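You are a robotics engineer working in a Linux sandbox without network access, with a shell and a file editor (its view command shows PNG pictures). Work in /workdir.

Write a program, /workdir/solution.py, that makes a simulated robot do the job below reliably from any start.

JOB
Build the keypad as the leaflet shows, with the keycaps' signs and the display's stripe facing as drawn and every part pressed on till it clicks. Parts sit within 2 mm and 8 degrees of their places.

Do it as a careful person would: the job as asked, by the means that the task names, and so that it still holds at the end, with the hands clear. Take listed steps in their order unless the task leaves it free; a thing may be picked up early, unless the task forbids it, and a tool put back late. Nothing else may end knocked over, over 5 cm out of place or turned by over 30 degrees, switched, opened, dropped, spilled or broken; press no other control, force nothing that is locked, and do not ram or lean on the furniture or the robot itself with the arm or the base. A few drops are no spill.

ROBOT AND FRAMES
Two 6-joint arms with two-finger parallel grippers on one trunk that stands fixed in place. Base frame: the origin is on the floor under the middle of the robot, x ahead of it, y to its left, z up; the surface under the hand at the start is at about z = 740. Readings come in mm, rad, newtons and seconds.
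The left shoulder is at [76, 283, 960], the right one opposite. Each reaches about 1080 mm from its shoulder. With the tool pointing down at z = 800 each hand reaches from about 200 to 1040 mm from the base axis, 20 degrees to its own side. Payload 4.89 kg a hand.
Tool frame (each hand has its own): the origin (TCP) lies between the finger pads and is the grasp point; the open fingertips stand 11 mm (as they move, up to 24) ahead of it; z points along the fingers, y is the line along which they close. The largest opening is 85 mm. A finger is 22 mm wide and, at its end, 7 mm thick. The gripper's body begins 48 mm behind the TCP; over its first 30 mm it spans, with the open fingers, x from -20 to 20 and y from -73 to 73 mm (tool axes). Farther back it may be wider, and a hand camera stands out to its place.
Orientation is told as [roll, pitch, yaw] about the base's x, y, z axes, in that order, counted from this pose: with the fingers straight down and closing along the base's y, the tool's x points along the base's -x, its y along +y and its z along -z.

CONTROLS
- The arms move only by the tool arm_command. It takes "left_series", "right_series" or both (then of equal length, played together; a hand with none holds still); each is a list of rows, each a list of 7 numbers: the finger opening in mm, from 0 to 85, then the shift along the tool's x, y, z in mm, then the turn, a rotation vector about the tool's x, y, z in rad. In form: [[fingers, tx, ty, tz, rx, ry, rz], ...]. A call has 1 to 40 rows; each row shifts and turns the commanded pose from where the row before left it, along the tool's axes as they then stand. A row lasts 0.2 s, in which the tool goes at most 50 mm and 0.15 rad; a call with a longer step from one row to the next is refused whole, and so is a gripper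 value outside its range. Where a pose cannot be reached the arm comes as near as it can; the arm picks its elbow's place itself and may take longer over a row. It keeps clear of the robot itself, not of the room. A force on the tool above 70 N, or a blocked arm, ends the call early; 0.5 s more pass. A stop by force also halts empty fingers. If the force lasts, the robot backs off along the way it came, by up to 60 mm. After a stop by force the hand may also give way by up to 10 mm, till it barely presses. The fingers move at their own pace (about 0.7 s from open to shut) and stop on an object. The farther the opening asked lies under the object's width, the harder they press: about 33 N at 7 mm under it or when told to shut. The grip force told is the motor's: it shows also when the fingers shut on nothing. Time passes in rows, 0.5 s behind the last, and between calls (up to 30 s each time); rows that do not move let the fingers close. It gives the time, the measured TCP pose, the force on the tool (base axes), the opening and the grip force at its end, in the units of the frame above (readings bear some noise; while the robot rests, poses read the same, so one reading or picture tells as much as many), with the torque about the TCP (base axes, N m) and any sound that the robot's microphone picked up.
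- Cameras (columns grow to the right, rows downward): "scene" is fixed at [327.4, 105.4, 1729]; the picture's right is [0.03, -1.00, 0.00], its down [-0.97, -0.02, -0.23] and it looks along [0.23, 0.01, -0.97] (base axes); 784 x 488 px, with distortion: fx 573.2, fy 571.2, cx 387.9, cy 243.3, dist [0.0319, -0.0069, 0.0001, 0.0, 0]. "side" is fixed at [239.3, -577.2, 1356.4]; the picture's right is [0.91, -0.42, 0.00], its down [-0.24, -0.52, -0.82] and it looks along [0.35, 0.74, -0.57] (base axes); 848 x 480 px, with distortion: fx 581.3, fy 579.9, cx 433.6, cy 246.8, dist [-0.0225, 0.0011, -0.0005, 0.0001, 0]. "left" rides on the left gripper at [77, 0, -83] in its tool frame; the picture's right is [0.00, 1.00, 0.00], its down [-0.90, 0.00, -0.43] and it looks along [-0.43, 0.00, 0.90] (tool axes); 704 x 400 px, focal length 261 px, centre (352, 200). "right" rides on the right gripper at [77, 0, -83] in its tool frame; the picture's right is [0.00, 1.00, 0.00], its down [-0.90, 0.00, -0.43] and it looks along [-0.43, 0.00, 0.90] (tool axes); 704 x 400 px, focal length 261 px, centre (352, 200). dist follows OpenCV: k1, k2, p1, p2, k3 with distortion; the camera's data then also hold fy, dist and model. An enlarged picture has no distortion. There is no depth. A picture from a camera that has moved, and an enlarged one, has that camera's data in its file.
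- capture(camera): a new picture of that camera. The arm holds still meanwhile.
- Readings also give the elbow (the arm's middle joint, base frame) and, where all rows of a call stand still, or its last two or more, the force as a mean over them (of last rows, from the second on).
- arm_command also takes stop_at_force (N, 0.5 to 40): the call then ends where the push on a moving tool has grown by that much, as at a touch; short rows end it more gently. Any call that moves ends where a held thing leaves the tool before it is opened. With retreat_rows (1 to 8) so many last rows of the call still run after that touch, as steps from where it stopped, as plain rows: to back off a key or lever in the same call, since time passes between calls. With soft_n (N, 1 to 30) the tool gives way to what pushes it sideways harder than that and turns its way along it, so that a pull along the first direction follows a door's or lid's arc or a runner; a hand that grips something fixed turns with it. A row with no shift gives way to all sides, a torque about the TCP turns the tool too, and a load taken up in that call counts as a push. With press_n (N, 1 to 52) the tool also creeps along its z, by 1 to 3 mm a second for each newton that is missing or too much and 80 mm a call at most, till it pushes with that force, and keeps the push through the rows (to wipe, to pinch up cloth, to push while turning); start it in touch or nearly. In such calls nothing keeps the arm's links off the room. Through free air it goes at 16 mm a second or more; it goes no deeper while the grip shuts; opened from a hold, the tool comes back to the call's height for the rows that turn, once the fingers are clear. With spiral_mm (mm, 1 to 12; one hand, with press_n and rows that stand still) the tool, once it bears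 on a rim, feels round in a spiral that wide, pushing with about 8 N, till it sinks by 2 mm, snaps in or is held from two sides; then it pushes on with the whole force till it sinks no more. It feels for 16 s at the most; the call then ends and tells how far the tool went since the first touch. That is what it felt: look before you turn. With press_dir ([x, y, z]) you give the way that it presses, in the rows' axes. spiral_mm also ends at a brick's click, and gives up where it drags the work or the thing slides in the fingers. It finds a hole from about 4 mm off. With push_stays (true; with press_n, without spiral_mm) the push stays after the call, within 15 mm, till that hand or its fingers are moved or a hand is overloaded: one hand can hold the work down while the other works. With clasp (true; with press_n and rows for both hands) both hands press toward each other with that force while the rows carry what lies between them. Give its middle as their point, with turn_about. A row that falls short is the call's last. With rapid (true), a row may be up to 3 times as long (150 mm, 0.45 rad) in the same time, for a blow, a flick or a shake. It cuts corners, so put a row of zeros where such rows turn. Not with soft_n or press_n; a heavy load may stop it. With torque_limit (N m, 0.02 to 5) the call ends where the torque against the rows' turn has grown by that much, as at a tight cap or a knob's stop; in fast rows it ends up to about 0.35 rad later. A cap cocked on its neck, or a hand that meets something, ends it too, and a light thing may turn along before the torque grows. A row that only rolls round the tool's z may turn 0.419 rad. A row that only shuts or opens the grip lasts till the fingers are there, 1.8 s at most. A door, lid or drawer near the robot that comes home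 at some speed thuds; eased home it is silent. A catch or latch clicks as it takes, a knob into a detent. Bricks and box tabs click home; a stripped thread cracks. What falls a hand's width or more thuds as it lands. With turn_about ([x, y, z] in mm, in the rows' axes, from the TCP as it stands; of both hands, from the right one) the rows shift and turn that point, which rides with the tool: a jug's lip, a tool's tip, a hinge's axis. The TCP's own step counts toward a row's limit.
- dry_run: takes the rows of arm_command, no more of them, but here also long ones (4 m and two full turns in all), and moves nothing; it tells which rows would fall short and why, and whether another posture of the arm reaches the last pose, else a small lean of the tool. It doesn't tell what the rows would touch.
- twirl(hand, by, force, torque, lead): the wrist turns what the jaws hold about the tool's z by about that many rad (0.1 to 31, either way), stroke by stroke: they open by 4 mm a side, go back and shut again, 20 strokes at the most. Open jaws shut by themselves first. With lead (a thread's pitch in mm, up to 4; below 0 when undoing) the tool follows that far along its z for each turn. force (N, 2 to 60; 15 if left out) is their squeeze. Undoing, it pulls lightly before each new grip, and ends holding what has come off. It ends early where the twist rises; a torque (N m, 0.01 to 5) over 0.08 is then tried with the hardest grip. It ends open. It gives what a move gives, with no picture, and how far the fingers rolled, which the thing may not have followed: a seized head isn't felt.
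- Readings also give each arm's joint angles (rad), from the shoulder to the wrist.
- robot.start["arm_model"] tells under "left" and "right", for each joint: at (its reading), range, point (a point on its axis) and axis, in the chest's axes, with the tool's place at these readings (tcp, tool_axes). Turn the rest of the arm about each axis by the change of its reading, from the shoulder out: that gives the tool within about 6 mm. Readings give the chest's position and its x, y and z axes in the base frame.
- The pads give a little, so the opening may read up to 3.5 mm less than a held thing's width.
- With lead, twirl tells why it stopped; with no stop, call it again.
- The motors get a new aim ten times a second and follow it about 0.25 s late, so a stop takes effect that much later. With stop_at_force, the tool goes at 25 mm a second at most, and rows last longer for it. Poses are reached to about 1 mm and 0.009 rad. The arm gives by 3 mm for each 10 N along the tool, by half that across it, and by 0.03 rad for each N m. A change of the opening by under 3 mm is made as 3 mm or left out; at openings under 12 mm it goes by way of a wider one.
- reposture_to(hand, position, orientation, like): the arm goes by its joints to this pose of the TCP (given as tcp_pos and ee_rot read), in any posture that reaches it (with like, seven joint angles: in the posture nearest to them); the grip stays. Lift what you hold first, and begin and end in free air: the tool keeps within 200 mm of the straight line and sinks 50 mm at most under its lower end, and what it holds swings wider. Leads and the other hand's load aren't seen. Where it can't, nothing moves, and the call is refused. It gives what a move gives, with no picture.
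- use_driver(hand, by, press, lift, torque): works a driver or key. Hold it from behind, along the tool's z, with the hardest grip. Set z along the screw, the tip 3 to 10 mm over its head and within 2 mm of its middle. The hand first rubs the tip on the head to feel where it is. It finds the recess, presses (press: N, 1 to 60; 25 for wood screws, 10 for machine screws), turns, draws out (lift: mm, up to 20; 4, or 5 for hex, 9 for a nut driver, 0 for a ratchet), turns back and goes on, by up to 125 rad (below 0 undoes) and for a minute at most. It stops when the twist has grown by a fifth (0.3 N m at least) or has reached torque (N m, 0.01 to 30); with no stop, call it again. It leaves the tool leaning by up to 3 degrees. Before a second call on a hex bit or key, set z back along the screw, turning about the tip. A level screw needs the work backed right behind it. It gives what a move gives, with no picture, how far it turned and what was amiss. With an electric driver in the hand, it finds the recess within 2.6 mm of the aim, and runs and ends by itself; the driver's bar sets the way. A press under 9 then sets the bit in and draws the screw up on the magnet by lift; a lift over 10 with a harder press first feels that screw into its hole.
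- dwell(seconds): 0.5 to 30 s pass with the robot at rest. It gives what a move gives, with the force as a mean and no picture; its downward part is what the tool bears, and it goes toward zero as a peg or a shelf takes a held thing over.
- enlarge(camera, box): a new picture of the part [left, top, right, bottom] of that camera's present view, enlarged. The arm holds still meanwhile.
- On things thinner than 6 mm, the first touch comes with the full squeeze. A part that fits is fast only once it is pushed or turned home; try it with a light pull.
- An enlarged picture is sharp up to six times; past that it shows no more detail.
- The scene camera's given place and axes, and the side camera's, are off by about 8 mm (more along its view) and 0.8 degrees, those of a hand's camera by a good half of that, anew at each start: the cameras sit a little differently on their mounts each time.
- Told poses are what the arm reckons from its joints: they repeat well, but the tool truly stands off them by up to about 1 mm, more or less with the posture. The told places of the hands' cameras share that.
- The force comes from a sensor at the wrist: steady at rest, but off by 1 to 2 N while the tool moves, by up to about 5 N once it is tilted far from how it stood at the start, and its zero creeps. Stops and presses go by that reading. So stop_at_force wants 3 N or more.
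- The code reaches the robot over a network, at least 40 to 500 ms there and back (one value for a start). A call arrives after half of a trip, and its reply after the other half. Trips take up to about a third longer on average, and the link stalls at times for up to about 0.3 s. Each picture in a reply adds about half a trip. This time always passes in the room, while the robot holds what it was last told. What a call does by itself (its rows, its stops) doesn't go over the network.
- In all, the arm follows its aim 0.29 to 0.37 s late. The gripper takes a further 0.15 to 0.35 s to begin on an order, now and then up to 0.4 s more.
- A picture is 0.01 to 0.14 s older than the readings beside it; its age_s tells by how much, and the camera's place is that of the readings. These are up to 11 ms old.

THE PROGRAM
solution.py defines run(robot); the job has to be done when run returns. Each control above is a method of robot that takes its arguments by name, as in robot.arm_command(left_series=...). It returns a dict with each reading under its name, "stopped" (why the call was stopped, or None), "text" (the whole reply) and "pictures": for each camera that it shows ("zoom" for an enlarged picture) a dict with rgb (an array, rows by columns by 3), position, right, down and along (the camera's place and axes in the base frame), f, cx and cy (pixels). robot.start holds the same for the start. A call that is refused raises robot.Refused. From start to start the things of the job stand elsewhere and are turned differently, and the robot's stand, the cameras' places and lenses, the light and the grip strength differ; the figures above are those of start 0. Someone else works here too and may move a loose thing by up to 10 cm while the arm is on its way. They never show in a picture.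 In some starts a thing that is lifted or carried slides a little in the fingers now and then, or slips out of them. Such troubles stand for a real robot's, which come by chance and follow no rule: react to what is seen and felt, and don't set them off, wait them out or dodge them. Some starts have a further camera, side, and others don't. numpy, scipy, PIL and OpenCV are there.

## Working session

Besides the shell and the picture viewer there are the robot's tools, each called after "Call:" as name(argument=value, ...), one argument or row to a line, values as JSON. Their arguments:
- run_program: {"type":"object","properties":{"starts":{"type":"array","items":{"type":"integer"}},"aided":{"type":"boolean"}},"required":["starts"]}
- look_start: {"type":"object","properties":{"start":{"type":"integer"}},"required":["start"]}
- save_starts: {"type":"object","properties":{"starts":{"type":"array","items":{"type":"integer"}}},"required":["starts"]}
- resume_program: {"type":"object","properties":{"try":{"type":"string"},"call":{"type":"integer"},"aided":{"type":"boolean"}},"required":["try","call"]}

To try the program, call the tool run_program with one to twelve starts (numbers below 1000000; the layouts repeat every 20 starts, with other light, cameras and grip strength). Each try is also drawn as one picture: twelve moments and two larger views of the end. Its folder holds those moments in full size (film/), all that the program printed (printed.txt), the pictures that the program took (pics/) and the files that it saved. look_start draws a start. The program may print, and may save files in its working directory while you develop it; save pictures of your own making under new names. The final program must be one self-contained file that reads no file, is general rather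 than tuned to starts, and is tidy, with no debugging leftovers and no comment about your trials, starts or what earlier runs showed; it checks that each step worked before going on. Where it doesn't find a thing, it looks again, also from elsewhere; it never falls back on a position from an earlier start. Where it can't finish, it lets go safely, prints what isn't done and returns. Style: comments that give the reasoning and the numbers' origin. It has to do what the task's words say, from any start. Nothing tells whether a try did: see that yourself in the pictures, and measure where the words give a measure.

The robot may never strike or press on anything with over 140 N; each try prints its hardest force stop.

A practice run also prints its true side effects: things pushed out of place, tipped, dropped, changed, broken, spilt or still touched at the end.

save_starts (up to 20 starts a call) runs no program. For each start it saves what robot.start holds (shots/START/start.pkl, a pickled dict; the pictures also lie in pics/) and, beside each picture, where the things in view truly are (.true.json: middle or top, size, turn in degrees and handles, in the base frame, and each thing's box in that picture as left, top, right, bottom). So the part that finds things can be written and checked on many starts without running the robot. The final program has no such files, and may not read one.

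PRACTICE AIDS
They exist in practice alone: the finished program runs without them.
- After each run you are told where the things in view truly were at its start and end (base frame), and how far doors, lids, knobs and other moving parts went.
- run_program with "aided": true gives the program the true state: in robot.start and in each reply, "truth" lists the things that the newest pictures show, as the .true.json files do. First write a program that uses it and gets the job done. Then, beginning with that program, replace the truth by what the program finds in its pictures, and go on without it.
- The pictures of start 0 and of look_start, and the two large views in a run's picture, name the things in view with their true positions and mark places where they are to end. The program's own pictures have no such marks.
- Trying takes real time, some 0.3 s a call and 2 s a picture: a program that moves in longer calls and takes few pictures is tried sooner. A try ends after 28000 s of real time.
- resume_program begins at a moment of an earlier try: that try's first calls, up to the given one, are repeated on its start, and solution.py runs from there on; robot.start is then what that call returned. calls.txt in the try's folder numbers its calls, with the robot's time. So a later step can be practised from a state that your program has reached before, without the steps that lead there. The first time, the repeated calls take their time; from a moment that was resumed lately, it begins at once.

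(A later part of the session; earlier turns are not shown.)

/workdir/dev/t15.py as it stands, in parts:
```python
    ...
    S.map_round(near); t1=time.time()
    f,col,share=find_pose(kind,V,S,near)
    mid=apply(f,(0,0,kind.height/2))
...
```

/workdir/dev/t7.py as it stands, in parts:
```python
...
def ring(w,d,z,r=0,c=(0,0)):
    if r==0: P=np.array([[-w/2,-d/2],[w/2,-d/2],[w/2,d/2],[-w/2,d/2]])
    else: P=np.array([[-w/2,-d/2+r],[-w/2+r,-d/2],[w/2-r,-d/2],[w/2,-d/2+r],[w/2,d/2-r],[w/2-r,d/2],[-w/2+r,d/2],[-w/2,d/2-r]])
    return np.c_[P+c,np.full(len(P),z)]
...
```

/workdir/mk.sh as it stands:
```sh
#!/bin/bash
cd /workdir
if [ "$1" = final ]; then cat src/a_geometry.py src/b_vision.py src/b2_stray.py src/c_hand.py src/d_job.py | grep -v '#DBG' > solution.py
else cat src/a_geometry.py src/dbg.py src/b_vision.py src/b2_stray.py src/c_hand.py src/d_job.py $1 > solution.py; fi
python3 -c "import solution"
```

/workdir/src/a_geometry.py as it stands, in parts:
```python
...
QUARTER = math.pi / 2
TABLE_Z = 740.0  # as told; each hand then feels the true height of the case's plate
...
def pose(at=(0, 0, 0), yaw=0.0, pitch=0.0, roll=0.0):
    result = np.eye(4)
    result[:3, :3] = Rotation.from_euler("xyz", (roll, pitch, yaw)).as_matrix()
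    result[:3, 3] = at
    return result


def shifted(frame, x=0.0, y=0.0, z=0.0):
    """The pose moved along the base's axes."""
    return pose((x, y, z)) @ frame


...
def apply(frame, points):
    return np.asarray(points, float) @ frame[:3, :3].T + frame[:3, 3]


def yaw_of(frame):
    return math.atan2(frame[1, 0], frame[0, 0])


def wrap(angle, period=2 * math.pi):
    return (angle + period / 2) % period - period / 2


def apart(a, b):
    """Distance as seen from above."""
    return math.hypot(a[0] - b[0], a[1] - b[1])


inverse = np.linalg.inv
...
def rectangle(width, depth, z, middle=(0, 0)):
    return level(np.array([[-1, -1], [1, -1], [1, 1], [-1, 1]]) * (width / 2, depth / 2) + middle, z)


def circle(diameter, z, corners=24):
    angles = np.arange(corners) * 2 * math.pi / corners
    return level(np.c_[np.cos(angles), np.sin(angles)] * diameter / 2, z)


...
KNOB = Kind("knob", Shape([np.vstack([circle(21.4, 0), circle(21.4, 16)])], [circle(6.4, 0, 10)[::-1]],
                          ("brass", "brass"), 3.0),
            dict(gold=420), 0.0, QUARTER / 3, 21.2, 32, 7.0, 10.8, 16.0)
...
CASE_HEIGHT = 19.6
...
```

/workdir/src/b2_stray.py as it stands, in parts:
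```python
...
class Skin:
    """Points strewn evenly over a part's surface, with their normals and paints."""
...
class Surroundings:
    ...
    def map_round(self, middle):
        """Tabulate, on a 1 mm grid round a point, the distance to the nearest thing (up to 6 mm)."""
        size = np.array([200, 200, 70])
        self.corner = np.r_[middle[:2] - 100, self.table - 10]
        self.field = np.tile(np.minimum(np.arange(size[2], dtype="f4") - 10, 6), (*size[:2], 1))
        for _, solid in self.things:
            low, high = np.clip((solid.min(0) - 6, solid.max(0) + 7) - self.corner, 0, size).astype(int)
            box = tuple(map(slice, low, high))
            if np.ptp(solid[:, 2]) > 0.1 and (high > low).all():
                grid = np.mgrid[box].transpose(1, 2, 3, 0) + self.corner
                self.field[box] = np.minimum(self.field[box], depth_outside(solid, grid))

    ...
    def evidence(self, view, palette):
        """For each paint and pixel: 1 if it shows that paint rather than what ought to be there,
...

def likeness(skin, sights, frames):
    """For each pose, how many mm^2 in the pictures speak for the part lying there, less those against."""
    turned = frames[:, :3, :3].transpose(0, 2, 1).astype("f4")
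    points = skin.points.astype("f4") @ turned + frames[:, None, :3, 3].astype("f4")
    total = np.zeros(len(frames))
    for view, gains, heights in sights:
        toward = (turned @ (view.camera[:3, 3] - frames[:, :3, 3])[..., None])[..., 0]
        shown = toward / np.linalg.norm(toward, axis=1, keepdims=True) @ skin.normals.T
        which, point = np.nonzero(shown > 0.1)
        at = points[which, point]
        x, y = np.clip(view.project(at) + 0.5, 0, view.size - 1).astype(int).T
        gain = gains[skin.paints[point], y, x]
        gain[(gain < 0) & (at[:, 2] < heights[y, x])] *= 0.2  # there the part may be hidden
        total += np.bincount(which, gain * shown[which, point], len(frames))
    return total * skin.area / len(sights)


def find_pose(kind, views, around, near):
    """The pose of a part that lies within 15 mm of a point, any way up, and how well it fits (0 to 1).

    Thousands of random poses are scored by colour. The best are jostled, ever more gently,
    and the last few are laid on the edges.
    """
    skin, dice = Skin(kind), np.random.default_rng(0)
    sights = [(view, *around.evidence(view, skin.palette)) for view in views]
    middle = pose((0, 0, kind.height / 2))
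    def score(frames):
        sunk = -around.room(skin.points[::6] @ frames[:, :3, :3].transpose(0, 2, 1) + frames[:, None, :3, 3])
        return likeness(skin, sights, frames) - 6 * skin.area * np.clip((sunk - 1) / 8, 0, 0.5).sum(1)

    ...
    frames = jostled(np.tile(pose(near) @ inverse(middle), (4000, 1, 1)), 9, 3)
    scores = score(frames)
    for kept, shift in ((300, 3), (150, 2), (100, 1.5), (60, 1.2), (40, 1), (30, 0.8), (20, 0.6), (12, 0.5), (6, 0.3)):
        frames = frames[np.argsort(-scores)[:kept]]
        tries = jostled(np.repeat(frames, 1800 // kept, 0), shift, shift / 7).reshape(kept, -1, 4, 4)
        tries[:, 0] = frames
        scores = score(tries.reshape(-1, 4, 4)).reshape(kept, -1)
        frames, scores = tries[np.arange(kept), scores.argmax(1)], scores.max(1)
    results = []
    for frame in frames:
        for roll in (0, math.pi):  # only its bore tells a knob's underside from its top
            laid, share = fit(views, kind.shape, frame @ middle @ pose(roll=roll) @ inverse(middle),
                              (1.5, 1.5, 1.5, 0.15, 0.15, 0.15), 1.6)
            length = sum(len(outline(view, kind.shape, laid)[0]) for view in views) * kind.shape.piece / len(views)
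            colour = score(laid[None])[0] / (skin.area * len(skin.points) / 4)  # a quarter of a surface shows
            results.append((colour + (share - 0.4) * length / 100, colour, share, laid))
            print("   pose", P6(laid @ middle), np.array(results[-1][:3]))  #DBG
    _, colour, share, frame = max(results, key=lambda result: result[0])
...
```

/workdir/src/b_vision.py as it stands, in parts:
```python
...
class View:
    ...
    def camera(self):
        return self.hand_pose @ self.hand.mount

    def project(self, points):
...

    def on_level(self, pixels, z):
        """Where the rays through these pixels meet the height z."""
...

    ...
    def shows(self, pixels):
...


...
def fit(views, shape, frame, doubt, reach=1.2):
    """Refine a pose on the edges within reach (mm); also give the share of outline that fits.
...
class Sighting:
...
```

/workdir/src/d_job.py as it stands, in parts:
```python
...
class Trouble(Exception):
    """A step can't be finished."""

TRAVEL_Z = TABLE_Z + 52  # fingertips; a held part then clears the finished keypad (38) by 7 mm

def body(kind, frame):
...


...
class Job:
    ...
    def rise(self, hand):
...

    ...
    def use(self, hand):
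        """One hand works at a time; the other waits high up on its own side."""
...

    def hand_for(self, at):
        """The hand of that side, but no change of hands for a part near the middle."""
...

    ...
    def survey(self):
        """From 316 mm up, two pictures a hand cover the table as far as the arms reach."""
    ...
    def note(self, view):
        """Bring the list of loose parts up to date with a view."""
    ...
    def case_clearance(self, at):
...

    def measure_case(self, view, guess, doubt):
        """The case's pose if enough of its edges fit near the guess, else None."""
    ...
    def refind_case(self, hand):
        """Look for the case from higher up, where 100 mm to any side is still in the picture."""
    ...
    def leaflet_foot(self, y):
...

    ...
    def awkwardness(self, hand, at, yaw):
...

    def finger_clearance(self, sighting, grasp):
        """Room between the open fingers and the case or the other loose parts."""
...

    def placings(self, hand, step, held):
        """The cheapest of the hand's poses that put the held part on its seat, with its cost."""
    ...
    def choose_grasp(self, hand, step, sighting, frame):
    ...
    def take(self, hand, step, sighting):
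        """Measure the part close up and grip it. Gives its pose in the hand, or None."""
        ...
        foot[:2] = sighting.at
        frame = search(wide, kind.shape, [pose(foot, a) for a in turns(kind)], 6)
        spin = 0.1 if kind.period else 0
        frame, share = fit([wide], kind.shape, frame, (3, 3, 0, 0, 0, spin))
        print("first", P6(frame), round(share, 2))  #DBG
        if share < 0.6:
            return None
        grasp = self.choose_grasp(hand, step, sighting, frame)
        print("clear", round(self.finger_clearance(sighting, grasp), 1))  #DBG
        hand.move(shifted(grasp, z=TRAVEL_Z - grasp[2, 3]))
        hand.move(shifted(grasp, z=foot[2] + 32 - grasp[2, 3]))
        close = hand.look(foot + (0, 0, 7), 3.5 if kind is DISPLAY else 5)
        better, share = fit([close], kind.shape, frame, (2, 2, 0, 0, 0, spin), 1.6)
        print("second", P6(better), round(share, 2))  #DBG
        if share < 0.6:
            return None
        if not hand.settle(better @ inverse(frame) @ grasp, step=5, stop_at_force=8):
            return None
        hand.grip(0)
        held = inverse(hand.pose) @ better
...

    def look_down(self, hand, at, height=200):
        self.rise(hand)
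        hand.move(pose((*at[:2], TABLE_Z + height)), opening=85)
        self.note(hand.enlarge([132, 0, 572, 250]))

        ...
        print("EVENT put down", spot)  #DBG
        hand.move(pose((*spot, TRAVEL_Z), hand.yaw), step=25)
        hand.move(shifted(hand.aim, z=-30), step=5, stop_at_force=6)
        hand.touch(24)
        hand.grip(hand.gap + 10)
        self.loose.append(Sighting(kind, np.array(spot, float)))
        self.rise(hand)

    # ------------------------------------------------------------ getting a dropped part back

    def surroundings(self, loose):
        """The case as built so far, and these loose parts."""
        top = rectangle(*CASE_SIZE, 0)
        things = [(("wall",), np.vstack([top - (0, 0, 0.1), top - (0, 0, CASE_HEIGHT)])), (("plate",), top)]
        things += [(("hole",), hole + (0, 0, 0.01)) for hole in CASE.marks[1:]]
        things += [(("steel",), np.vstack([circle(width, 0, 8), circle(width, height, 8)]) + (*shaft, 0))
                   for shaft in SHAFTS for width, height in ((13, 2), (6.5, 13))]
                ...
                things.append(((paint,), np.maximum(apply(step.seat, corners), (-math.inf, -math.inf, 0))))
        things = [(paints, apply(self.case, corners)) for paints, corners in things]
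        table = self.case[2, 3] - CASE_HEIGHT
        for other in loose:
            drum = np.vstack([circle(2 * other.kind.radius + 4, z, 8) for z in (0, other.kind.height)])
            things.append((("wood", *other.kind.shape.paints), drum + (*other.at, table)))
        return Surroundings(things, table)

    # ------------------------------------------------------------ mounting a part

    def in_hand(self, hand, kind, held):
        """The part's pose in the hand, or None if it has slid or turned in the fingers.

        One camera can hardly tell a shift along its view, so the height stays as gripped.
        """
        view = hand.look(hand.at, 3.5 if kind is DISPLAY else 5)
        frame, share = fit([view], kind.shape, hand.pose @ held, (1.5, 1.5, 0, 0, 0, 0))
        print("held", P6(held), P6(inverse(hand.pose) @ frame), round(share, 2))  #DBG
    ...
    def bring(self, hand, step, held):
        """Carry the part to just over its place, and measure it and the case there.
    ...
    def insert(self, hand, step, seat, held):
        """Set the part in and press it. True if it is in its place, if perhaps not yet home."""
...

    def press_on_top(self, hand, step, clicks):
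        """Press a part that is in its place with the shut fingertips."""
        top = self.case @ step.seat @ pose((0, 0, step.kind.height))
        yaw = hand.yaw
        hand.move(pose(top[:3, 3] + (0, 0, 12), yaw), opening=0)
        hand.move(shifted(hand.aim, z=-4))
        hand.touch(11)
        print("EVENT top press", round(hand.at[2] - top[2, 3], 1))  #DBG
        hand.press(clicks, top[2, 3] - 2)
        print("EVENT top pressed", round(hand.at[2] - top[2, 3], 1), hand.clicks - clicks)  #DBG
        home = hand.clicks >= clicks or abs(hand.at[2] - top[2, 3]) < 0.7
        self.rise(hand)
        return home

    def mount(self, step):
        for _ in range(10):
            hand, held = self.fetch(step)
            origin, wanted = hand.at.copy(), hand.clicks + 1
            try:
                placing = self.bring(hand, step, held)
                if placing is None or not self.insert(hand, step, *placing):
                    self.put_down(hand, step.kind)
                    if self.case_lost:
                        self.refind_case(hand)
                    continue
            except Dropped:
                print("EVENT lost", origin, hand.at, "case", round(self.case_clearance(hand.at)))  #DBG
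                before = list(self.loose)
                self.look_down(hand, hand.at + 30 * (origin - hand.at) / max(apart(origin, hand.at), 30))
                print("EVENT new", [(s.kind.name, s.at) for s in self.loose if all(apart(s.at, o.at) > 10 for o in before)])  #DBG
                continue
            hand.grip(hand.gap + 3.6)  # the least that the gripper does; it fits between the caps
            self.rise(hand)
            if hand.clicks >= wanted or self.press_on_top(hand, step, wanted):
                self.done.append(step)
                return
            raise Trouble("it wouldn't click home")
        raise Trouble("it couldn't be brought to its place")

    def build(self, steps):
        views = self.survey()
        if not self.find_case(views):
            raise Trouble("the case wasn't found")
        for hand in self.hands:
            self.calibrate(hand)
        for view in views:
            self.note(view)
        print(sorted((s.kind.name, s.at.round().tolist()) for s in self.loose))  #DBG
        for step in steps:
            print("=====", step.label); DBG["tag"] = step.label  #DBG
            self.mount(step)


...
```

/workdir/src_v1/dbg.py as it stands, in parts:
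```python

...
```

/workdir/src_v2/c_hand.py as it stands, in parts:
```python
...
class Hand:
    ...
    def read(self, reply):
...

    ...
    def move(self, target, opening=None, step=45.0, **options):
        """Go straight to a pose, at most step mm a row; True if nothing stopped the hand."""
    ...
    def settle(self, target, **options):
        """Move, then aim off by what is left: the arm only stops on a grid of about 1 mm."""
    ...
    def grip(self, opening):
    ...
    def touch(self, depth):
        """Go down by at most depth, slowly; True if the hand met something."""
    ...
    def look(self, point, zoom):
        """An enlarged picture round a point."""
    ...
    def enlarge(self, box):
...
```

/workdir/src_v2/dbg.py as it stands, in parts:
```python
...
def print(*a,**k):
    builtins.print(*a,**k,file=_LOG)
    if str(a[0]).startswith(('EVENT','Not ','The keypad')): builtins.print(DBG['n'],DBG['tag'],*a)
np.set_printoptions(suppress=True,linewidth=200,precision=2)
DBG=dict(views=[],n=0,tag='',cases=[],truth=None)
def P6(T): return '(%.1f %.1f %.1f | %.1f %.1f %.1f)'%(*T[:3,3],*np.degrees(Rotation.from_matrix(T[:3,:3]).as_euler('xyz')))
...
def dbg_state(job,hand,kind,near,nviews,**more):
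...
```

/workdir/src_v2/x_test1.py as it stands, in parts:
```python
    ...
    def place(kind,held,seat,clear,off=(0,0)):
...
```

View /workdir/view/g.png

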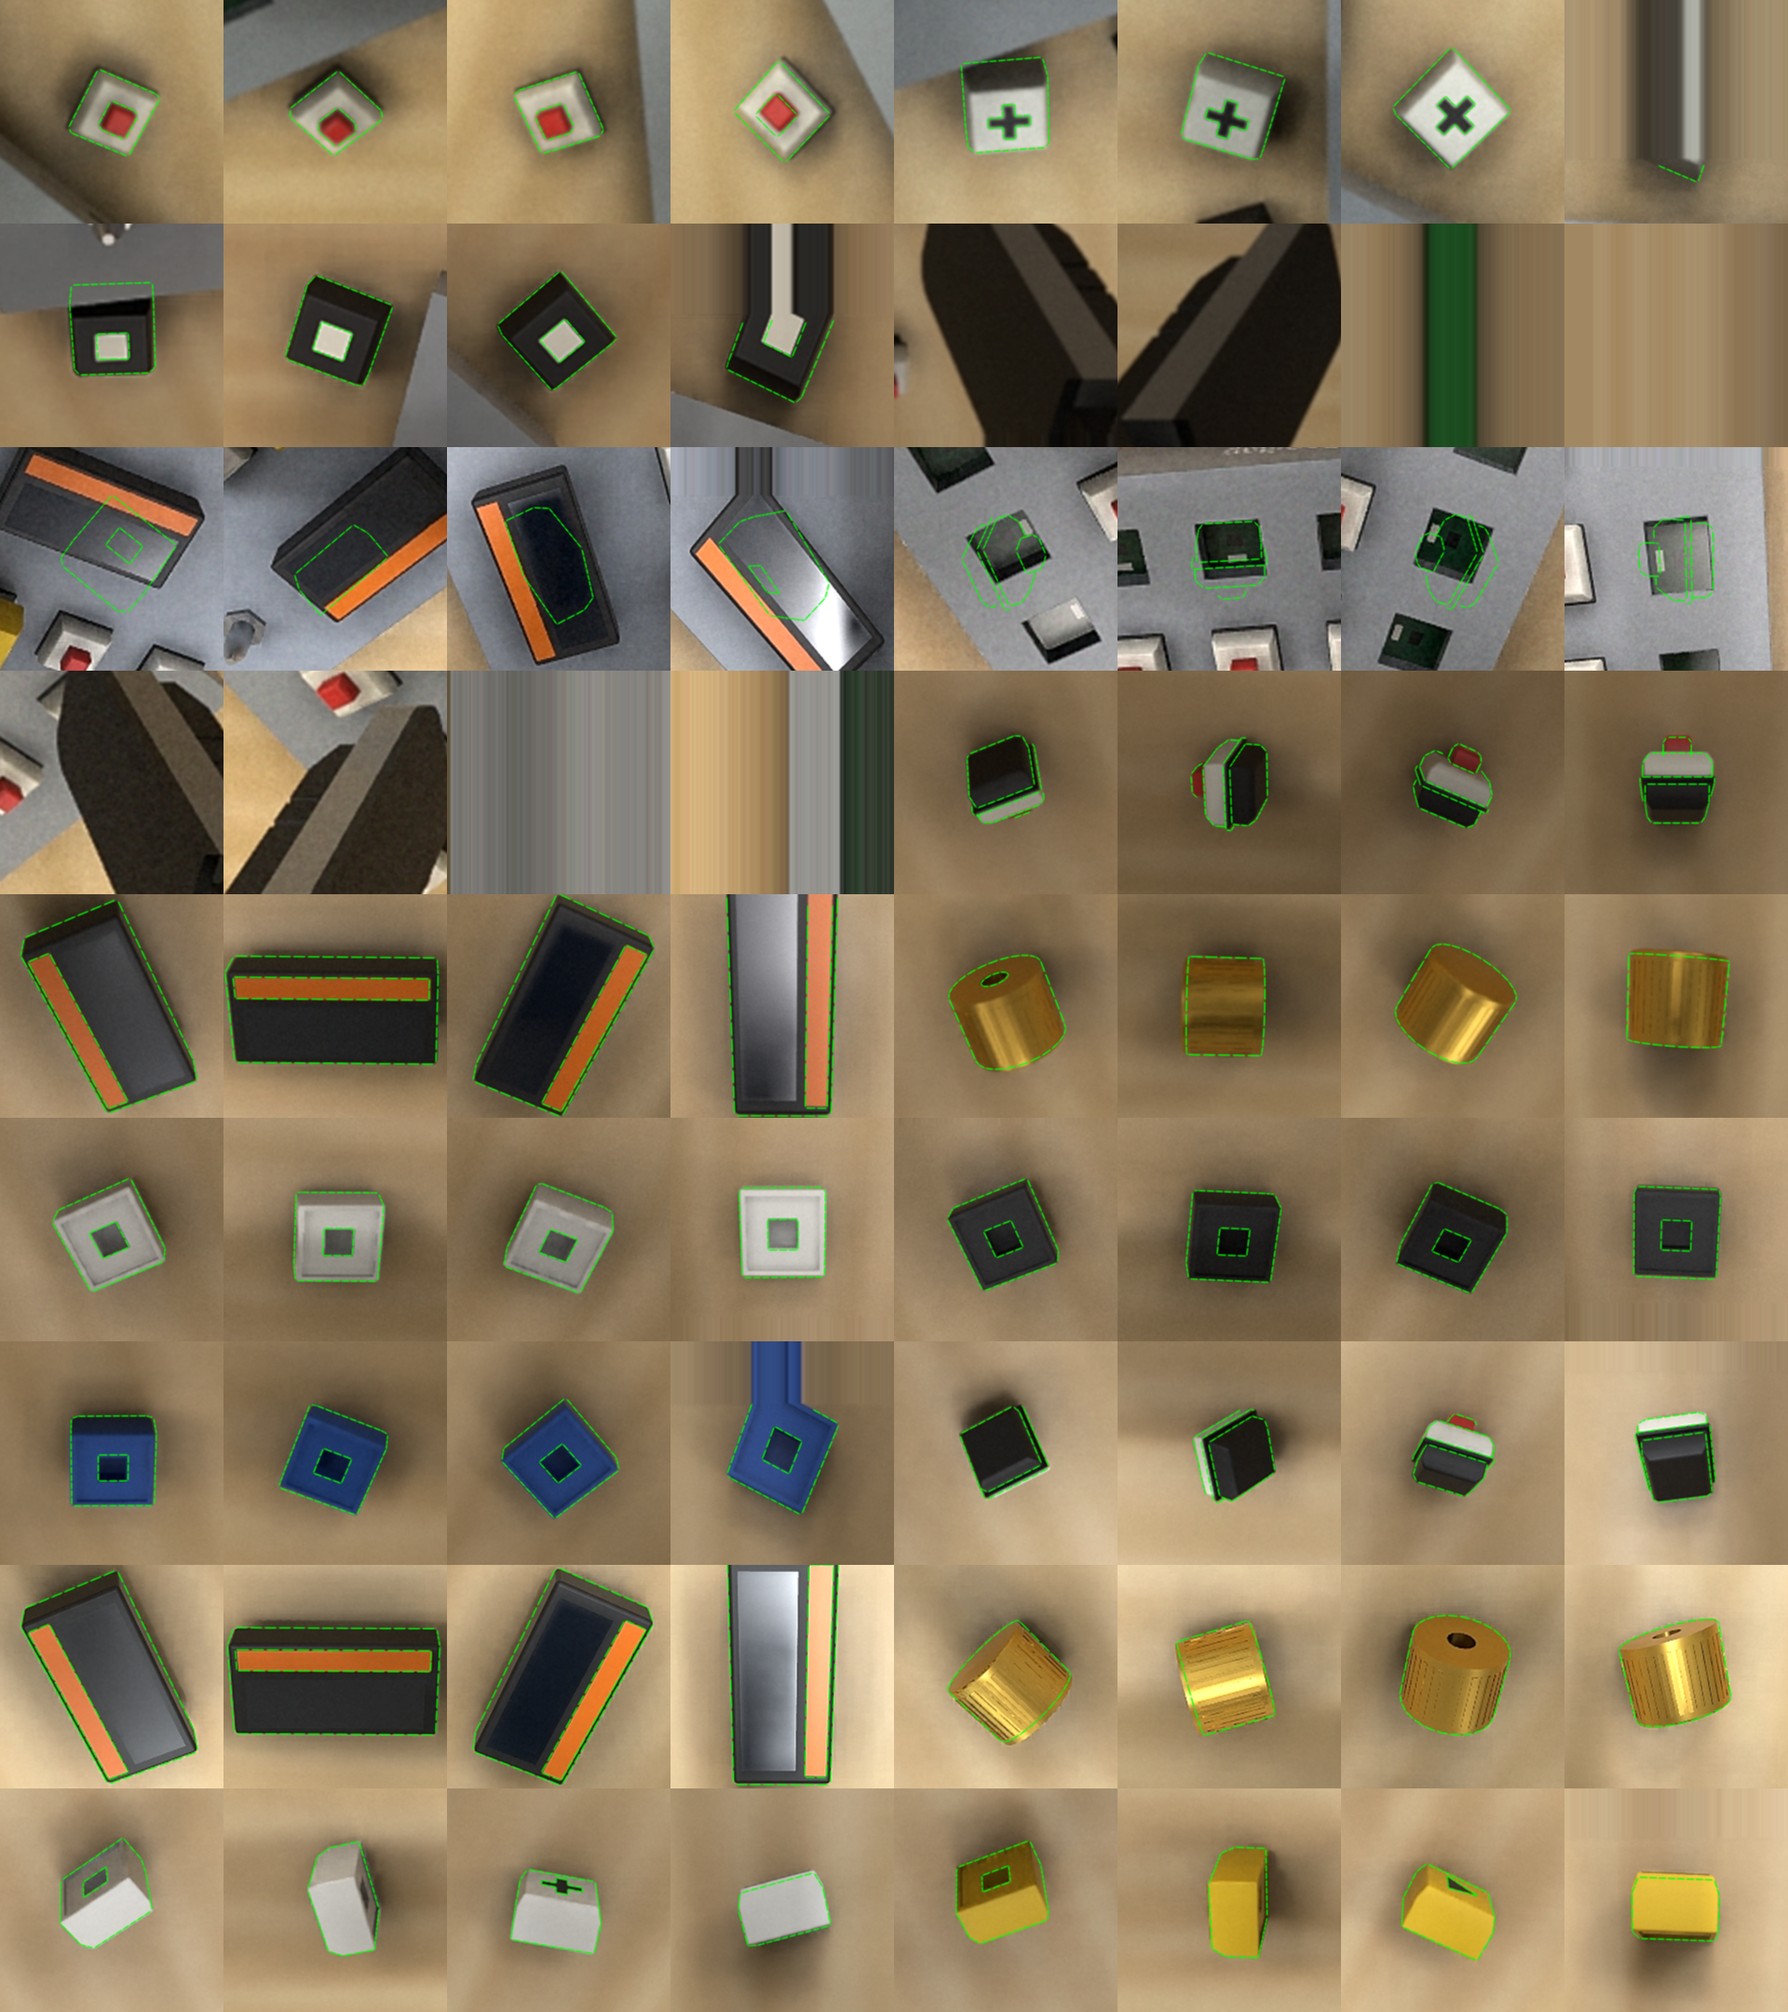

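```bash
cd /workdir && python3 - <<'EOF'
p='src/b2_stray.py'; s=open(p).read()
i=s.index('    results = []\n    for frame in frames:')
s=s[:i]+'''    laid = [fit(views, kind.shape, frame, (1.5, 1.5, 1.5, 0.15, 0.15, 0.15), 1.6) for frame in frames]
    frames, shares = map(np.array, zip(*laid))
    scores = score(frames) / (skin.area * len(skin.points) / 4)  # a quarter of a surface shows
    best = (scores + 0.5 * shares).argmax()
    frame, flipped = frames[best], frames[best] @ middle @ pose(roll=math.pi) @ inverse(middle)
    if kind is KNOB and bore_shows(views, flipped) > bore_shows(views, frame):
        frame = flipped
    print("   pose", P6(frame @ middle), scores, shares, bore_shows(views, frame), bore_shows(views, flipped))  #DBG
    return frame, min(scores[best], shares[best])


# ---------------------------------------------------------------- gripping a part that lies anyhow

LEAN_BACK, LEAN_OVER = math.radians(-35), math.radians(65)  # farther, camera or wrist meet the table


def righting(held):
    """The lean at which to set a held part down, and a cost for what is then left to do.

    A part that ends within 35 degrees of upright falls on its foot. One that can't be brought
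    so far is stood on its side (92 degrees, as a keycap rests), to be taken a second time.
    """
    if abs(held[1, 2]) > 0.7:  # held by top and underside: no lean turns it up
        return 0.0, 8.0
    tilt = wrap(math.atan2(-held[0, 2], held[2, 2]) - 0.6) + 0.6  # toward the camera
    options = []
    for rest, cost, slack in ((0, 0, 0.61), (math.radians(92), 3, 0.1)):
        lean = np.clip(tilt - rest, LEAN_BACK / 2, LEAN_OVER)
        left = abs(tilt - rest - lean)
        options.append((lean, cost + 3 * left + 4 * (left > slack)))
    return min(options, key=lambda option: option[1])


def hand_cloud(width, opening):
    """Points on the hand's underside, with all that the fingers sweep as they close."""
    across = np.linspace(-11, 11, 9)
    profile = [(y, 0) for y in np.linspace(width / 2, opening / 2 + 7, 5)]
    profile += [(opening / 2 + out, z) for out, z in ((11, 6), (14, 12), (15, 22), (20, 34))]
    fingers = [(x, side * y, z) for x in across for y, z in profile for side in (-1, 1)]
    wrist = [(x, y, z) for x, z, half in ((-20, 70, 65), (20, 70, 65), (-100, 88, 30), (54, 112, 20))
             for y in np.linspace(-half, half, 7)]
    return np.array(fingers + wrist)


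def free_grasps(kind, frame, around):
    """Grasps that close on opposite faces of a part, each as (cost, pose, opening, width).

    For each closing line and lean, the fingers take the place with most room and hold.
    """
    skin = Skin(kind, 1500)
    if kind is KNOB:  # round: close level, or nearly so
        frame = frame @ pose(yaw=math.atan2(frame[2, 1], frame[2, 0]))
    lines = [(math.cos(a), math.sin(a), 0) for a in np.arange(0, 2 * math.pi - 0.01, QUARTER if kind.period else QUARTER / 3)]
    places = np.array([(x, 0, z) for x in np.arange(-16, 16.1, 1.5) for z in np.arange(-10, 18, 1.0)])
    for line in np.array(lines + [(0, 0, 1), (0, 0, -1)]) @ frame[:3, :3].T:
        if abs(line[2]) > 0.75:
            continue
        closing = pose(apply(frame, (0, 0, kind.height / 2)), math.atan2(-line[0], line[1]), roll=math.asin(line[2]))
        for lean in np.r_[LEAN_BACK, -0.45, -0.25, 0, 0.25, 0.5]:
            base = closing @ pose(pitch=lean)
            points = apply(inverse(base) @ frame, skin.points)
            width = np.ptp(points[:, 1])
            hold = 1  # the share of the lesser face that the pads cover
            for side in (-1, 1):
                face = points[side * points[:, 1] > (side * points[:, 1]).max() - 1.1]
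                covered = (abs(face[:, 0] - places[:, :1]) < 10) & (face[:, 2] > places[:, 2:] + 1)
                hold = np.minimum(hold, covered.mean(1))
            enough = hold > (0.55 if kind is KNOB else 0.15)
            spots, hold = places[enough], hold[enough]
            set_down, to_do = righting(inverse(base) @ frame)
            # Set down, the part should reach the table before the finger's corner does.
            upward = pose(pitch=set_down)[2, :3]
            fall = (points @ upward).min() - (spots @ upward - 11 * abs(upward[0])) + 1
            for spare, cramped in ((10, 0), (4.5, 1)):
                room = around.room(apply(base, spots[:, None] + hand_cloud(width, width + spare))).min(1)
                costs = (to_do + cramped + 0.5 * abs(lean) + 2 * abs(line[2]) + 0.5 * np.maximum(fall, 0)
                         + 8 * np.maximum(0.6 - hold, 0) + 0.03 * abs(spots[:, 0])
                         + np.maximum(2.5 - room, 0) + 8 * np.maximum(1 - room, 0))
                if len(costs):
                    n = costs.argmin()
                    DBG["grasp"][round(costs[n], 4)] = np.array([np.degrees(lean), np.degrees(set_down), to_do, *spots[n][::2], hold[n], room[n], fall[n], spare])  #DBG
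                    yield costs[n], base @ pose(spots[n]), width + spare, width
'''
s=s.replace('''def find_pose(kind, views''','''def bore_shows(views, frame):
    """Above 0 if a knob's underside, where it is in sight, has the dark bore that its top lacks."""
    total = 0
    for view in views:
        eye = apply(inverse(frame), view.camera[:3, 3])
        rings = [view.project(apply(frame, circle(diameter, 0))) for diameter in (3, 13)]
        if -eye[2] > 0.2 * np.linalg.norm(eye) and view.shows(rings[1]).all():
            middle, rim = (np.median(view.lab[y, x, 0]) + 1 for x, y in (ring.astype(int).T for ring in rings))
            total += math.log(rim / middle) - 0.2
    return total


def find_pose(kind, views''')
s=s.replace('''        size = np.array([200, 200, 70])
        self.corner = np.r_[middle[:2] - 100, self.table - 10]''','''        size = np.array([320, 320, 64])
        self.corner = np.r_[middle[:2] - 160, self.table - 10]''')
s=s.replace('''def likeness(skin''','''def suspects(kind, view, around):
    """Up to four places where the view shows the part's paints unaccounted for, with their strength."""
    gains, heights = around.evidence(view, set(kind.shape.paints))
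    scale = view.scale(view.on_level(view.size / 2, around.table))
    strength = cv2.GaussianBlur(gains.max(0), (0, 0), 4 * scale)
    peaks = (strength > 0.15) & (strength == cv2.dilate(strength, np.ones((round(25 * scale) | 1,) * 2)))
    return [(strength[y, x], view.on_level((x, y), heights[y, x] + 7)) for y, x in np.argwhere(peaks)]


def likeness(skin''')
open(p,'w').write(s)

p='src/dbg.py'; s=open(p).read()
s=s.replace("truth=None)","truth=None,grasp={})")
open(p,'w').write(s)

p='src/d_job.py'; s=open(p).read()
s=s.replace('''TRAVEL_Z = TABLE_Z + 52  # fingertips; a held part then clears the finished keypad (38) by 7 mm''','''TRAVEL_Z = TABLE_Z + 50  # fingertips; a held part then clears the finished keypad (38) by 5 mm''')
i=s.index('    def look_down(self'); j=s.index('    # ------------------------------------------------------------ getting a dropped part back')
s=s[:i]+'''    def look_down(self, hand, at):
        self.rise(hand)
        hand.move(pose((min(at[0], self.leaflet_foot(at[1])), at[1], TABLE_Z + 210)), opening=85)
        return hand.enlarge([132, 0, 572, 250])

    def fetch(self, step):
        """Take a part for this step. Gives its pose in the active hand, or None if it lies on its seat."""
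        for attempt in range(6):
            if not any(s.kind is step.kind for s in self.loose):
                print("EVENT survey")  #DBG
                for view in self.survey():
                    self.note(view)
            sighting = min((s for s in self.loose if s.kind is step.kind), default=None,
                           key=lambda s: (self.hand_for(s.at) is not self.active, apart(s.at, self.case[:2, 3])))
            if sighting and sighting.failures < 2:
                hand = self.use(self.hand_for(sighting.at))
                held = self.take(hand, step, sighting)
                if held is not None:
                    return held
                print("EVENT take failed")  #DBG
                self.note(self.look_down(hand, sighting.at))
                continue
            if sighting:  # it is hemmed in, or doesn't stand on its foot
                self.loose.remove(sighting)
            if self.recover(step, sighting.at if sighting else self.case[:2, 3]):
                return None
        raise Trouble("it couldn't be gripped")

    def free_spot(self, hand, lean):
        """The nearest pose at table height, leaning sideways so much, with room for part and hand."""
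        length = 200 if lean > 0.75 else 0  # a hand that leans far lies low over so much of the table

        def cost(option):
            x, y, side = option
            lane = [(x, y + side * along) for along in range(0, length + 1, 25)]
            gaps = [self.case_clearance(at) - 15 - 100 * self.case_lost for at in lane]
            gaps += [apart(at, other.at) - other.kind.radius for at in lane for other in self.loose]
            gaps += [self.leaflet_foot(at[1]) - x - 15 for at in lane] + [600 - abs(y + 1.7 * side * length)]
            return apart((x, y), hand.at) + 20 * max(0, 45 - min(gaps))

        x, y, side = min(((x, y * hand.sign, side) for x in range(400, 641, 20) for y in range(0, 361, 20)
                          for side in (-1, 1)), key=cost)  # the arm reaches every lean there
        return pose((x, y, hand.plate_z - CASE_HEIGHT), side * QUARTER, lean)

    def put_down(self, hand, kind, held):
        """Set the held part on a free spot, as upright as the hand can; gives its place."""
        lean = righting(held)[0]
        spot = self.free_spot(hand, lean)
        lowest = np.vstack([body(kind, held), rectangle(22, 22, 0)])  # the part or a fingertip
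        hang_now, hang_then = (-(lowest @ frame[2, :3]).min() for frame in (hand.pose, spot))
        print("EVENT put down", P6(spot), round(hang_now, 1), round(hang_then, 1))  #DBG
        height = TRAVEL_Z + max(0, hang_now - 7)
        hand.move(shifted(hand.aim, z=max(0, height - hand.at[2])), step=15)
        hand.move(pose((*spot[:2, 3], height), yaw_of(spot) - hand.yaw) @ pose(-hand.aim[:3, 3]) @ hand.aim, step=25)
        hand.move(shifted(spot, z=hang_then + 25))
        if hand.move(shifted(spot, z=hang_then + 5), step=4, stop_at_force=6):
            hand.touch(10)
        print("set at", P6(hand.pose @ held), hand.at[2] - spot[2, 3] - hang_then)  #DBG
        hand.grip(hand.gap + 12)
        self.rise(hand)
        return apply(spot @ held, (0, 0, kind.height / 2))

'''+s[j:]
s=s.replace('''    # ------------------------------------------------------------ mounting a part
''','''    def hunt(self, kind, near):
        """Yield the places where a part may lie, from ever wider looks."""
        known = list(self.loose)
        for wide in (False, True, True):
            hand = self.use(self.hand_for(near))
            if wide or self.case_lost or self.case_clearance(near) < 60:
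                self.refind_case(hand)
            views = self.survey() if wide else [self.look_down(hand, near)]
            found = [each for view in views for each in suspects(kind, view, self.surroundings(known))]
            for view in views:
                self.note(view)
            found.sort(key=lambda each: apart(each[1], near) / 400 - each[0])
            spots = []
            for _, at in found:
                on_table = 260 < at[0] < self.leaflet_foot(at[1]) and abs(at[1]) < 540
                if on_table and all(apart(at, spot) > 15 for spot in spots):
                    spots.append(at)
            print("suspects", [(round(float(a), 2), b) for a, b in found[:6]], len(spots))  #DBG
            yield from spots[:5 if wide else 2]
            yield np.r_[near[:2], hand.plate_z + (12 if self.case_clearance(near) < 0 else -12)]

    def examine(self, kind, near):
        """Look at a place from three sides and from above. Gives the part's pose, if it is there, and
        its surroundings."""
        hand, views = self.use(self.hand_for(near)), []
        stand = (min(near[0], self.leaflet_foot(near[1]) - 50), near[1], TABLE_Z + 62)
        for yaw, ahead in ((-2, 0), (0, 0), (2, 0), (hand.sign * -QUARTER, 55)):
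            hand.move(pose(stand, yaw) @ pose((ahead, 0, 0)), opening=85)
            views.append(hand.look(near, 1.8))
            if self.case_clearance(near) < 30:
                case = self.measure_case(views[-1], self.case, (3, 3, 0, 0, 0, 0.05))
                self.case = self.case if case is None else case
        dbg_state(self, hand, kind, near, 4)  #DBG
        around = self.surroundings([other for other in self.loose if apart(other.at, near) > 15])
        around.map_round(near)
        frame, quality = find_pose(kind, views, around, near)
        print("EVENT examined", near, P6(frame @ pose((0, 0, kind.height / 2))), round(quality, 2))  #DBG
        return (frame if quality > 0.25 else None), around  # parts give 0.45 and more, other things about 0

    def snatch(self, hand, kind, frame, around, attempt):
        """Grip a part however it lies. Gives its pose in the hand, or None."""
        dice = np.random.default_rng(attempt)  # so that a grasp that has failed isn't tried for ever
        cost, grasp, opening, width = min(free_grasps(kind, frame, around), key=lambda option: (
            option[0] + self.awkwardness(hand, option[1][:3, 3], yaw_of(option[1])) + attempt * dice.random()))
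        print("EVENT snatch", P6(grasp), round(cost, 1), DBG["grasp"][round(cost, 4)])  #DBG
        back = grasp @ pose((0, 0, 25))
        above = shifted(back, z=max(0, TRAVEL_Z + 12 - back[2, 3]))
        hand.move(above, opening=opening)
        if hand.move(back, step=5, stop_at_force=8):
            hand.settle(grasp, step=3, stop_at_force=8)
        if np.linalg.norm(hand.at - grasp[:3, 3]) < 2.5:
            hand.grip(0)
            if abs(hand.gap - width) < 3:
                return inverse(hand.pose) @ frame
            hand.grip(opening)
        print("EVENT snatch failed", hand.gap, hand.at - grasp[:3, 3])  #DBG
        hand.move(above)
        return None

    def recover(self, step, near):
        """Find a part that has got away and stand it on the table where it can be taken as usual.

        True if it has fallen into its own place instead.
        """
        kind, vain = step.kind, 0
        for _ in range(12):
            looks = (self.examine(kind, spot) for spot in self.hunt(kind, near))
            frame, around = next((look for look in looks if look[0] is not None), (None, None))
            if frame is None:
                raise Trouble("it has got away and is nowhere to be seen")
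            hand, near = self.active, apply(frame, (0, 0, kind.height / 2))
            self.loose = [other for other in self.loose if apart(other.at, near) > 12]
            off = inverse(self.case @ step.seat) @ frame
            if (np.linalg.norm(off[:3, 3]) < 3 and off[2, 2] > 0.98
                    and (not kind.period or abs(wrap(yaw_of(off), kind.period)) < 0.15)):
                return True
            if frame[2, 2] > 0.98 and frame[2, 3] < around.table + 3:
                sighting = Sighting(kind, frame[:2, 3])
                if self.finger_clearance(sighting, self.choose_grasp(hand, step, sighting, frame)) > 3:
                    self.loose.append(sighting)
                    return False
            try:
                held = self.snatch(hand, kind, frame, around, vain)
                vain = vain + 1 if held is None else 0
                if held is not None:
                    near = self.put_down(hand, kind, held)
            except Dropped:
                print("EVENT lost again", hand.at)  #DBG
                near = hand.at
        raise Trouble("it couldn't be stood up again")

    # ------------------------------------------------------------ mounting a part
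''')
i=s.index('    def mount(self, step):'); j=s.index('    def build(self')
s=s[:i]+'''    def place(self, step):
        """One try at getting a part into its place. Gives whether it is in, and whether it clicked."""
        held = self.fetch(step)
        if held is None:
            return True, False
        hand = self.active
        clicks = hand.clicks
        try:
            placing = self.bring(hand, step, held)
            if placing and self.insert(hand, step, *placing):
                hand.grip(hand.gap + 3.6)  # the least that the gripper does; it fits between the caps
                self.rise(hand)
                return True, hand.clicks > clicks
            near = self.put_down(hand, step.kind, held)
        except Dropped:
            print("EVENT lost", hand.at, "case", round(self.case_clearance(hand.at)))  #DBG
            near = hand.at
        return self.recover(step, near), False

    def mount(self, step):
        for _ in range(10):
            placed, clicked = self.place(step)
            if placed:
                if not (clicked or self.press_on_top(self.active, step)):
                    raise Trouble("it wouldn't click home")
                self.done.append(step)
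                return
        raise Trouble("it couldn't be brought to its place")

'''+s[j:]
s=s.replace('''    def press_on_top(self, hand, step, clicks):''','''    def press_on_top(self, hand, step):''')
s=s.replace('''        yaw = hand.yaw
        hand.move(pose(top[:3, 3] + (0, 0, 12), yaw), opening=0)
        hand.move(shifted(hand.aim, z=-4))
''','''        clicks = hand.clicks + 1
        hand.move(pose((*top[:2, 3], TRAVEL_Z), hand.yaw), opening=0)
        hand.move(pose(top[:3, 3] + (0, 0, 8), hand.yaw))
''')
s=s.replace('''        print("clear", round(self.finger_clearance(sighting, grasp), 1))  #DBG
''','''        print("clear", round(self.finger_clearance(sighting, grasp), 1))  #DBG
        if self.finger_clearance(sighting, grasp) < 0:
            return None
''')
open(p,'w').write(s)
p='dev/t15.py'; s=open(p).read()
s=s.replace("f,col,share=find_pose(kind,V,S,near)","f,col=find_pose(kind,V,S,near); share=0; t2=time.time(); G=min(free_grasps(kind,f,S),key=lambda g:g[0]) if col>.25 else None\n    if G: print('    grasp',P6(G[1]),round(G[0],1),DBG['grasp'][round(G[0],4)],round(time.time()-t2,1))")
open(p,'w').write(s)
EOF
./mk.sh && python3 dev/t15.py 018_start{2,5,7,13,15} 020_start1:{0,2,3} 020_start2:{0,2,3} | cut -c1-170; grep -h clear runs/01[378]*/log.txt | sort -k2 -n | head -12
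```

```text
    grasp (574.6 179.0 768.8 | -0.6 14.3 -73.8) 5.8 [14.32 54.3   3.   -2.5  -1.    0.53  1.44 -0.52  4.5 ] 0.4
018_start2 orange keycap [575.4 176.5 769.2] tilt 132 yaw -164 col 0.81 share 0.00 | truth orange keycap [575.0, 176.0, 769.0] 131 -73.0 t 0.8 2.6
    grasp (567.5 42.7 762.5 | -0.3 0.0 -12.1) 0.2 [ 0.    0.64  0.    5.   -5.    0.66  2.65 -1.32 10.  ] 0.1
018_start5 switch [562.6  43.7 767.5] tilt 1 yaw 168 col 0.75 share 0.00 | truth key switch [562.0, 44.0, 768.0] 0 -12.0 t 0.7 1.7
    grasp (331.3 196.0 779.0 | 1.6 0.0 -6.8) 1.2 [  0.   -17.5    0.4    0.5   -2.     0.51   2.93  -0.28  10.  ] 0.2
018_start7 black keycap [330.8 196.  781. ] tilt 25 yaw 83 col 0.65 share 0.00 | truth green keycap [323.0, 211.0, 771.0] 0 168.0 t 0.8 2.4
    grasp (570.4 79.0 771.9 | -7.7 28.4 -150.1) 5.6 [28.65 65.    3.05 -2.5   1.    0.36  2.57 -0.74 10.  ] 0.2
018_start13 white keycap [568.8  78.3 769.8] tilt 129 yaw 124 col 0.75 share 0.00 | truth white keycap [569.0, 79.0, 770.0] 129 123.0 t 0.7 2.4
    grasp (606.9 -100.3 742.5 | 0.4 0.0 -112.1) 1.5 [ 0.   -0.68  0.    0.5  -2.    0.5   1.79 -2.08 10.  ] 0.1
018_start15 black keycap [607.1 -99.8 744.5] tilt 1 yaw -112 col 0.69 share 0.00 | truth key switch [663.0, -69.0, 763.0] 0 163.0 t 0.8 2.4
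    grasp (665.2 1.4 745.4 | -0.1 -14.3 89.9) 2.4 [-14.32  65.     1.1   -2.5   -1.     0.46   2.96   0.1   10.  ] 0.1
020_start1:0 switch [665.2   3.5 747. ] tilt 100 yaw 89 col 0.49 share 0.00 | truth key switch [665.0, 3.0, 747.0] 101 0.0 t 0.5 1.4
    grasp (458.5 -149.8 746.0 | 0.0 -14.3 86.1) 0.5 [-14.32  65.     0.27  -4.    -3.     0.61   3.61  -0.32  10.  ] 0.1
020_start1:2 knob [ 458.7 -146.7  749.9] tilt 85 yaw -4 col 0.69 share 0.00 | truth blue keycap [375.0, -65.0, 745.0] 0 125.0 t 0.3 2.1
    grasp (671.1 316.9 747.2 | -1.2 -25.8 -179.7) 7.0 [-25.78  60.52   3.     0.5    3.     0.19   2.3    0.53  10.  ] 0.2
020_start1:3 white keycap [670.3 317.  744.3] tilt 178 yaw 180 col 0.78 share 0.00 | truth white keycap [670.0, 317.0, 745.0] 180 -90.0 t 0.3 2.4
    grasp (494.2 15.3 744.3 | 0.2 0.0 95.7) 3.1 [ 0.   36.39  3.   -2.5  -2.    0.65  4.28 -0.04 10.  ] 0.2
020_start2:0 switch [494.   17.8 746.3] tilt 128 yaw 96 col 0.68 share 0.00 | truth key switch [493.0, 18.0, 747.0] 131 96.0 t 0.5 1.6
    grasp (553.0 55.3 746.4 | 0.0 -14.3 -73.2) 0.9 [-14.32  65.     0.71  -2.5   -3.     0.64   3.76  -0.29  10.  ] 0.2
020_start2:2 knob [553.5  53.7 749.9] tilt 93 yaw 14 col 0.74 share 0.00 | truth key switch [493.0, 18.0, 747.0] 131 96.0 t 0.4 2.3
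    grasp (705.2 -247.7 745.4 | -0.5 0.0 102.9) 1.5 [ 0.   65.    1.38 -4.   -3.    0.61  5.27 -0.01 10.  ] 0.2
020_start2:3 white keycap [ 704.3 -243.8  748.4] tilt 91 yaw -167 col 0.65 share 0.00 | truth white keycap [703.0, -243.0, 749.0] 92 -168.0 t 0.4 2.4
clear -0.7
clear -0.4
clear 3.0
clear 4.3
clear 4.9
clear 5.0
clear 5.6
clear 5.6
clear 5.6
clear 5.6
clear 6.3
clear 6.3
```

```bash
cd /workdir && sed -i 's/(math.radians(92), 3, 0.1)/(math.radians(92), 4, 0.1)/' src/b2_stray.py && cat > src/x_inject.py <<'EOF'

_bring, _run, _RNG, _SEEN = Job.bring, run, [None], set()
def bring(job, hand, step, held):
    rng = _RNG[0]
    if step.label not in _SEEN and rng.random() < 0.4:
        _SEEN.add(step.label)
        job.rise(hand)
        goal = job.case @ job.placings(hand, step, held)[1] @ inverse(held)
        way = goal[:2, 3] - hand.at[:2]
        d = way / np.linalg.norm(way)
        spot = goal[:2, 3] - d * min(rng.uniform(0, 70), np.linalg.norm(way))
        yaw = yaw_of(goal) + rng.uniform(-.4, .4)
        hand.move(pose((*(spot - 45 * d), TRAVEL_Z), yaw), step=25)
        hand.holding = False
        hand.move(pose((*(spot + 5 * d), TRAVEL_Z), yaw), step=rng.uniform(8, 18), opening=hand.gap + 8)
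        print("EVENT inject")
        raise Dropped
    _SEEN.add(step.label)
    return _bring(job, hand, step, held)
Job.bring = bring
def run(robot):
    _RNG[0] = np.random.default_rng(int(robot.start["pictures"]["scene"]["rgb"].sum()) % 100000)
    _run(robot)
    print("The keypad: end")
EOF
sed -i "s/startswith(('EVENT','Not ','The keypad'))/startswith(DBG['say'])/; s/truth=None,grasp={})/truth=None,grasp={},say=('Not ','The keypad'))/" src/dbg.py
cat > dev/ev.py <<'EOF'
import sys,re
for run in sys.argv[1:]:
    print('##',run); tag='';n=''
    for l in open(f'/workdir/runs/{run}/log.txt'):
        l=l.rstrip()
        if l.startswith('====='): tag=l[6:]
        m=re.match(r'\s+#(\d+)',l)
        if m: n=m.group(1)
        if l.startswith(('EVENT','Not ','The keypad')) or 'thud' in l or "'pop" in l or ' pop' in l:
            print(n,tag[:9],'|',re.sub(r'\s+',' ',l.replace('EVENT ','')).replace('[ ','[')[:150])
EOF
./mk.sh src/x_inject.py
```

```text
(no output)
```

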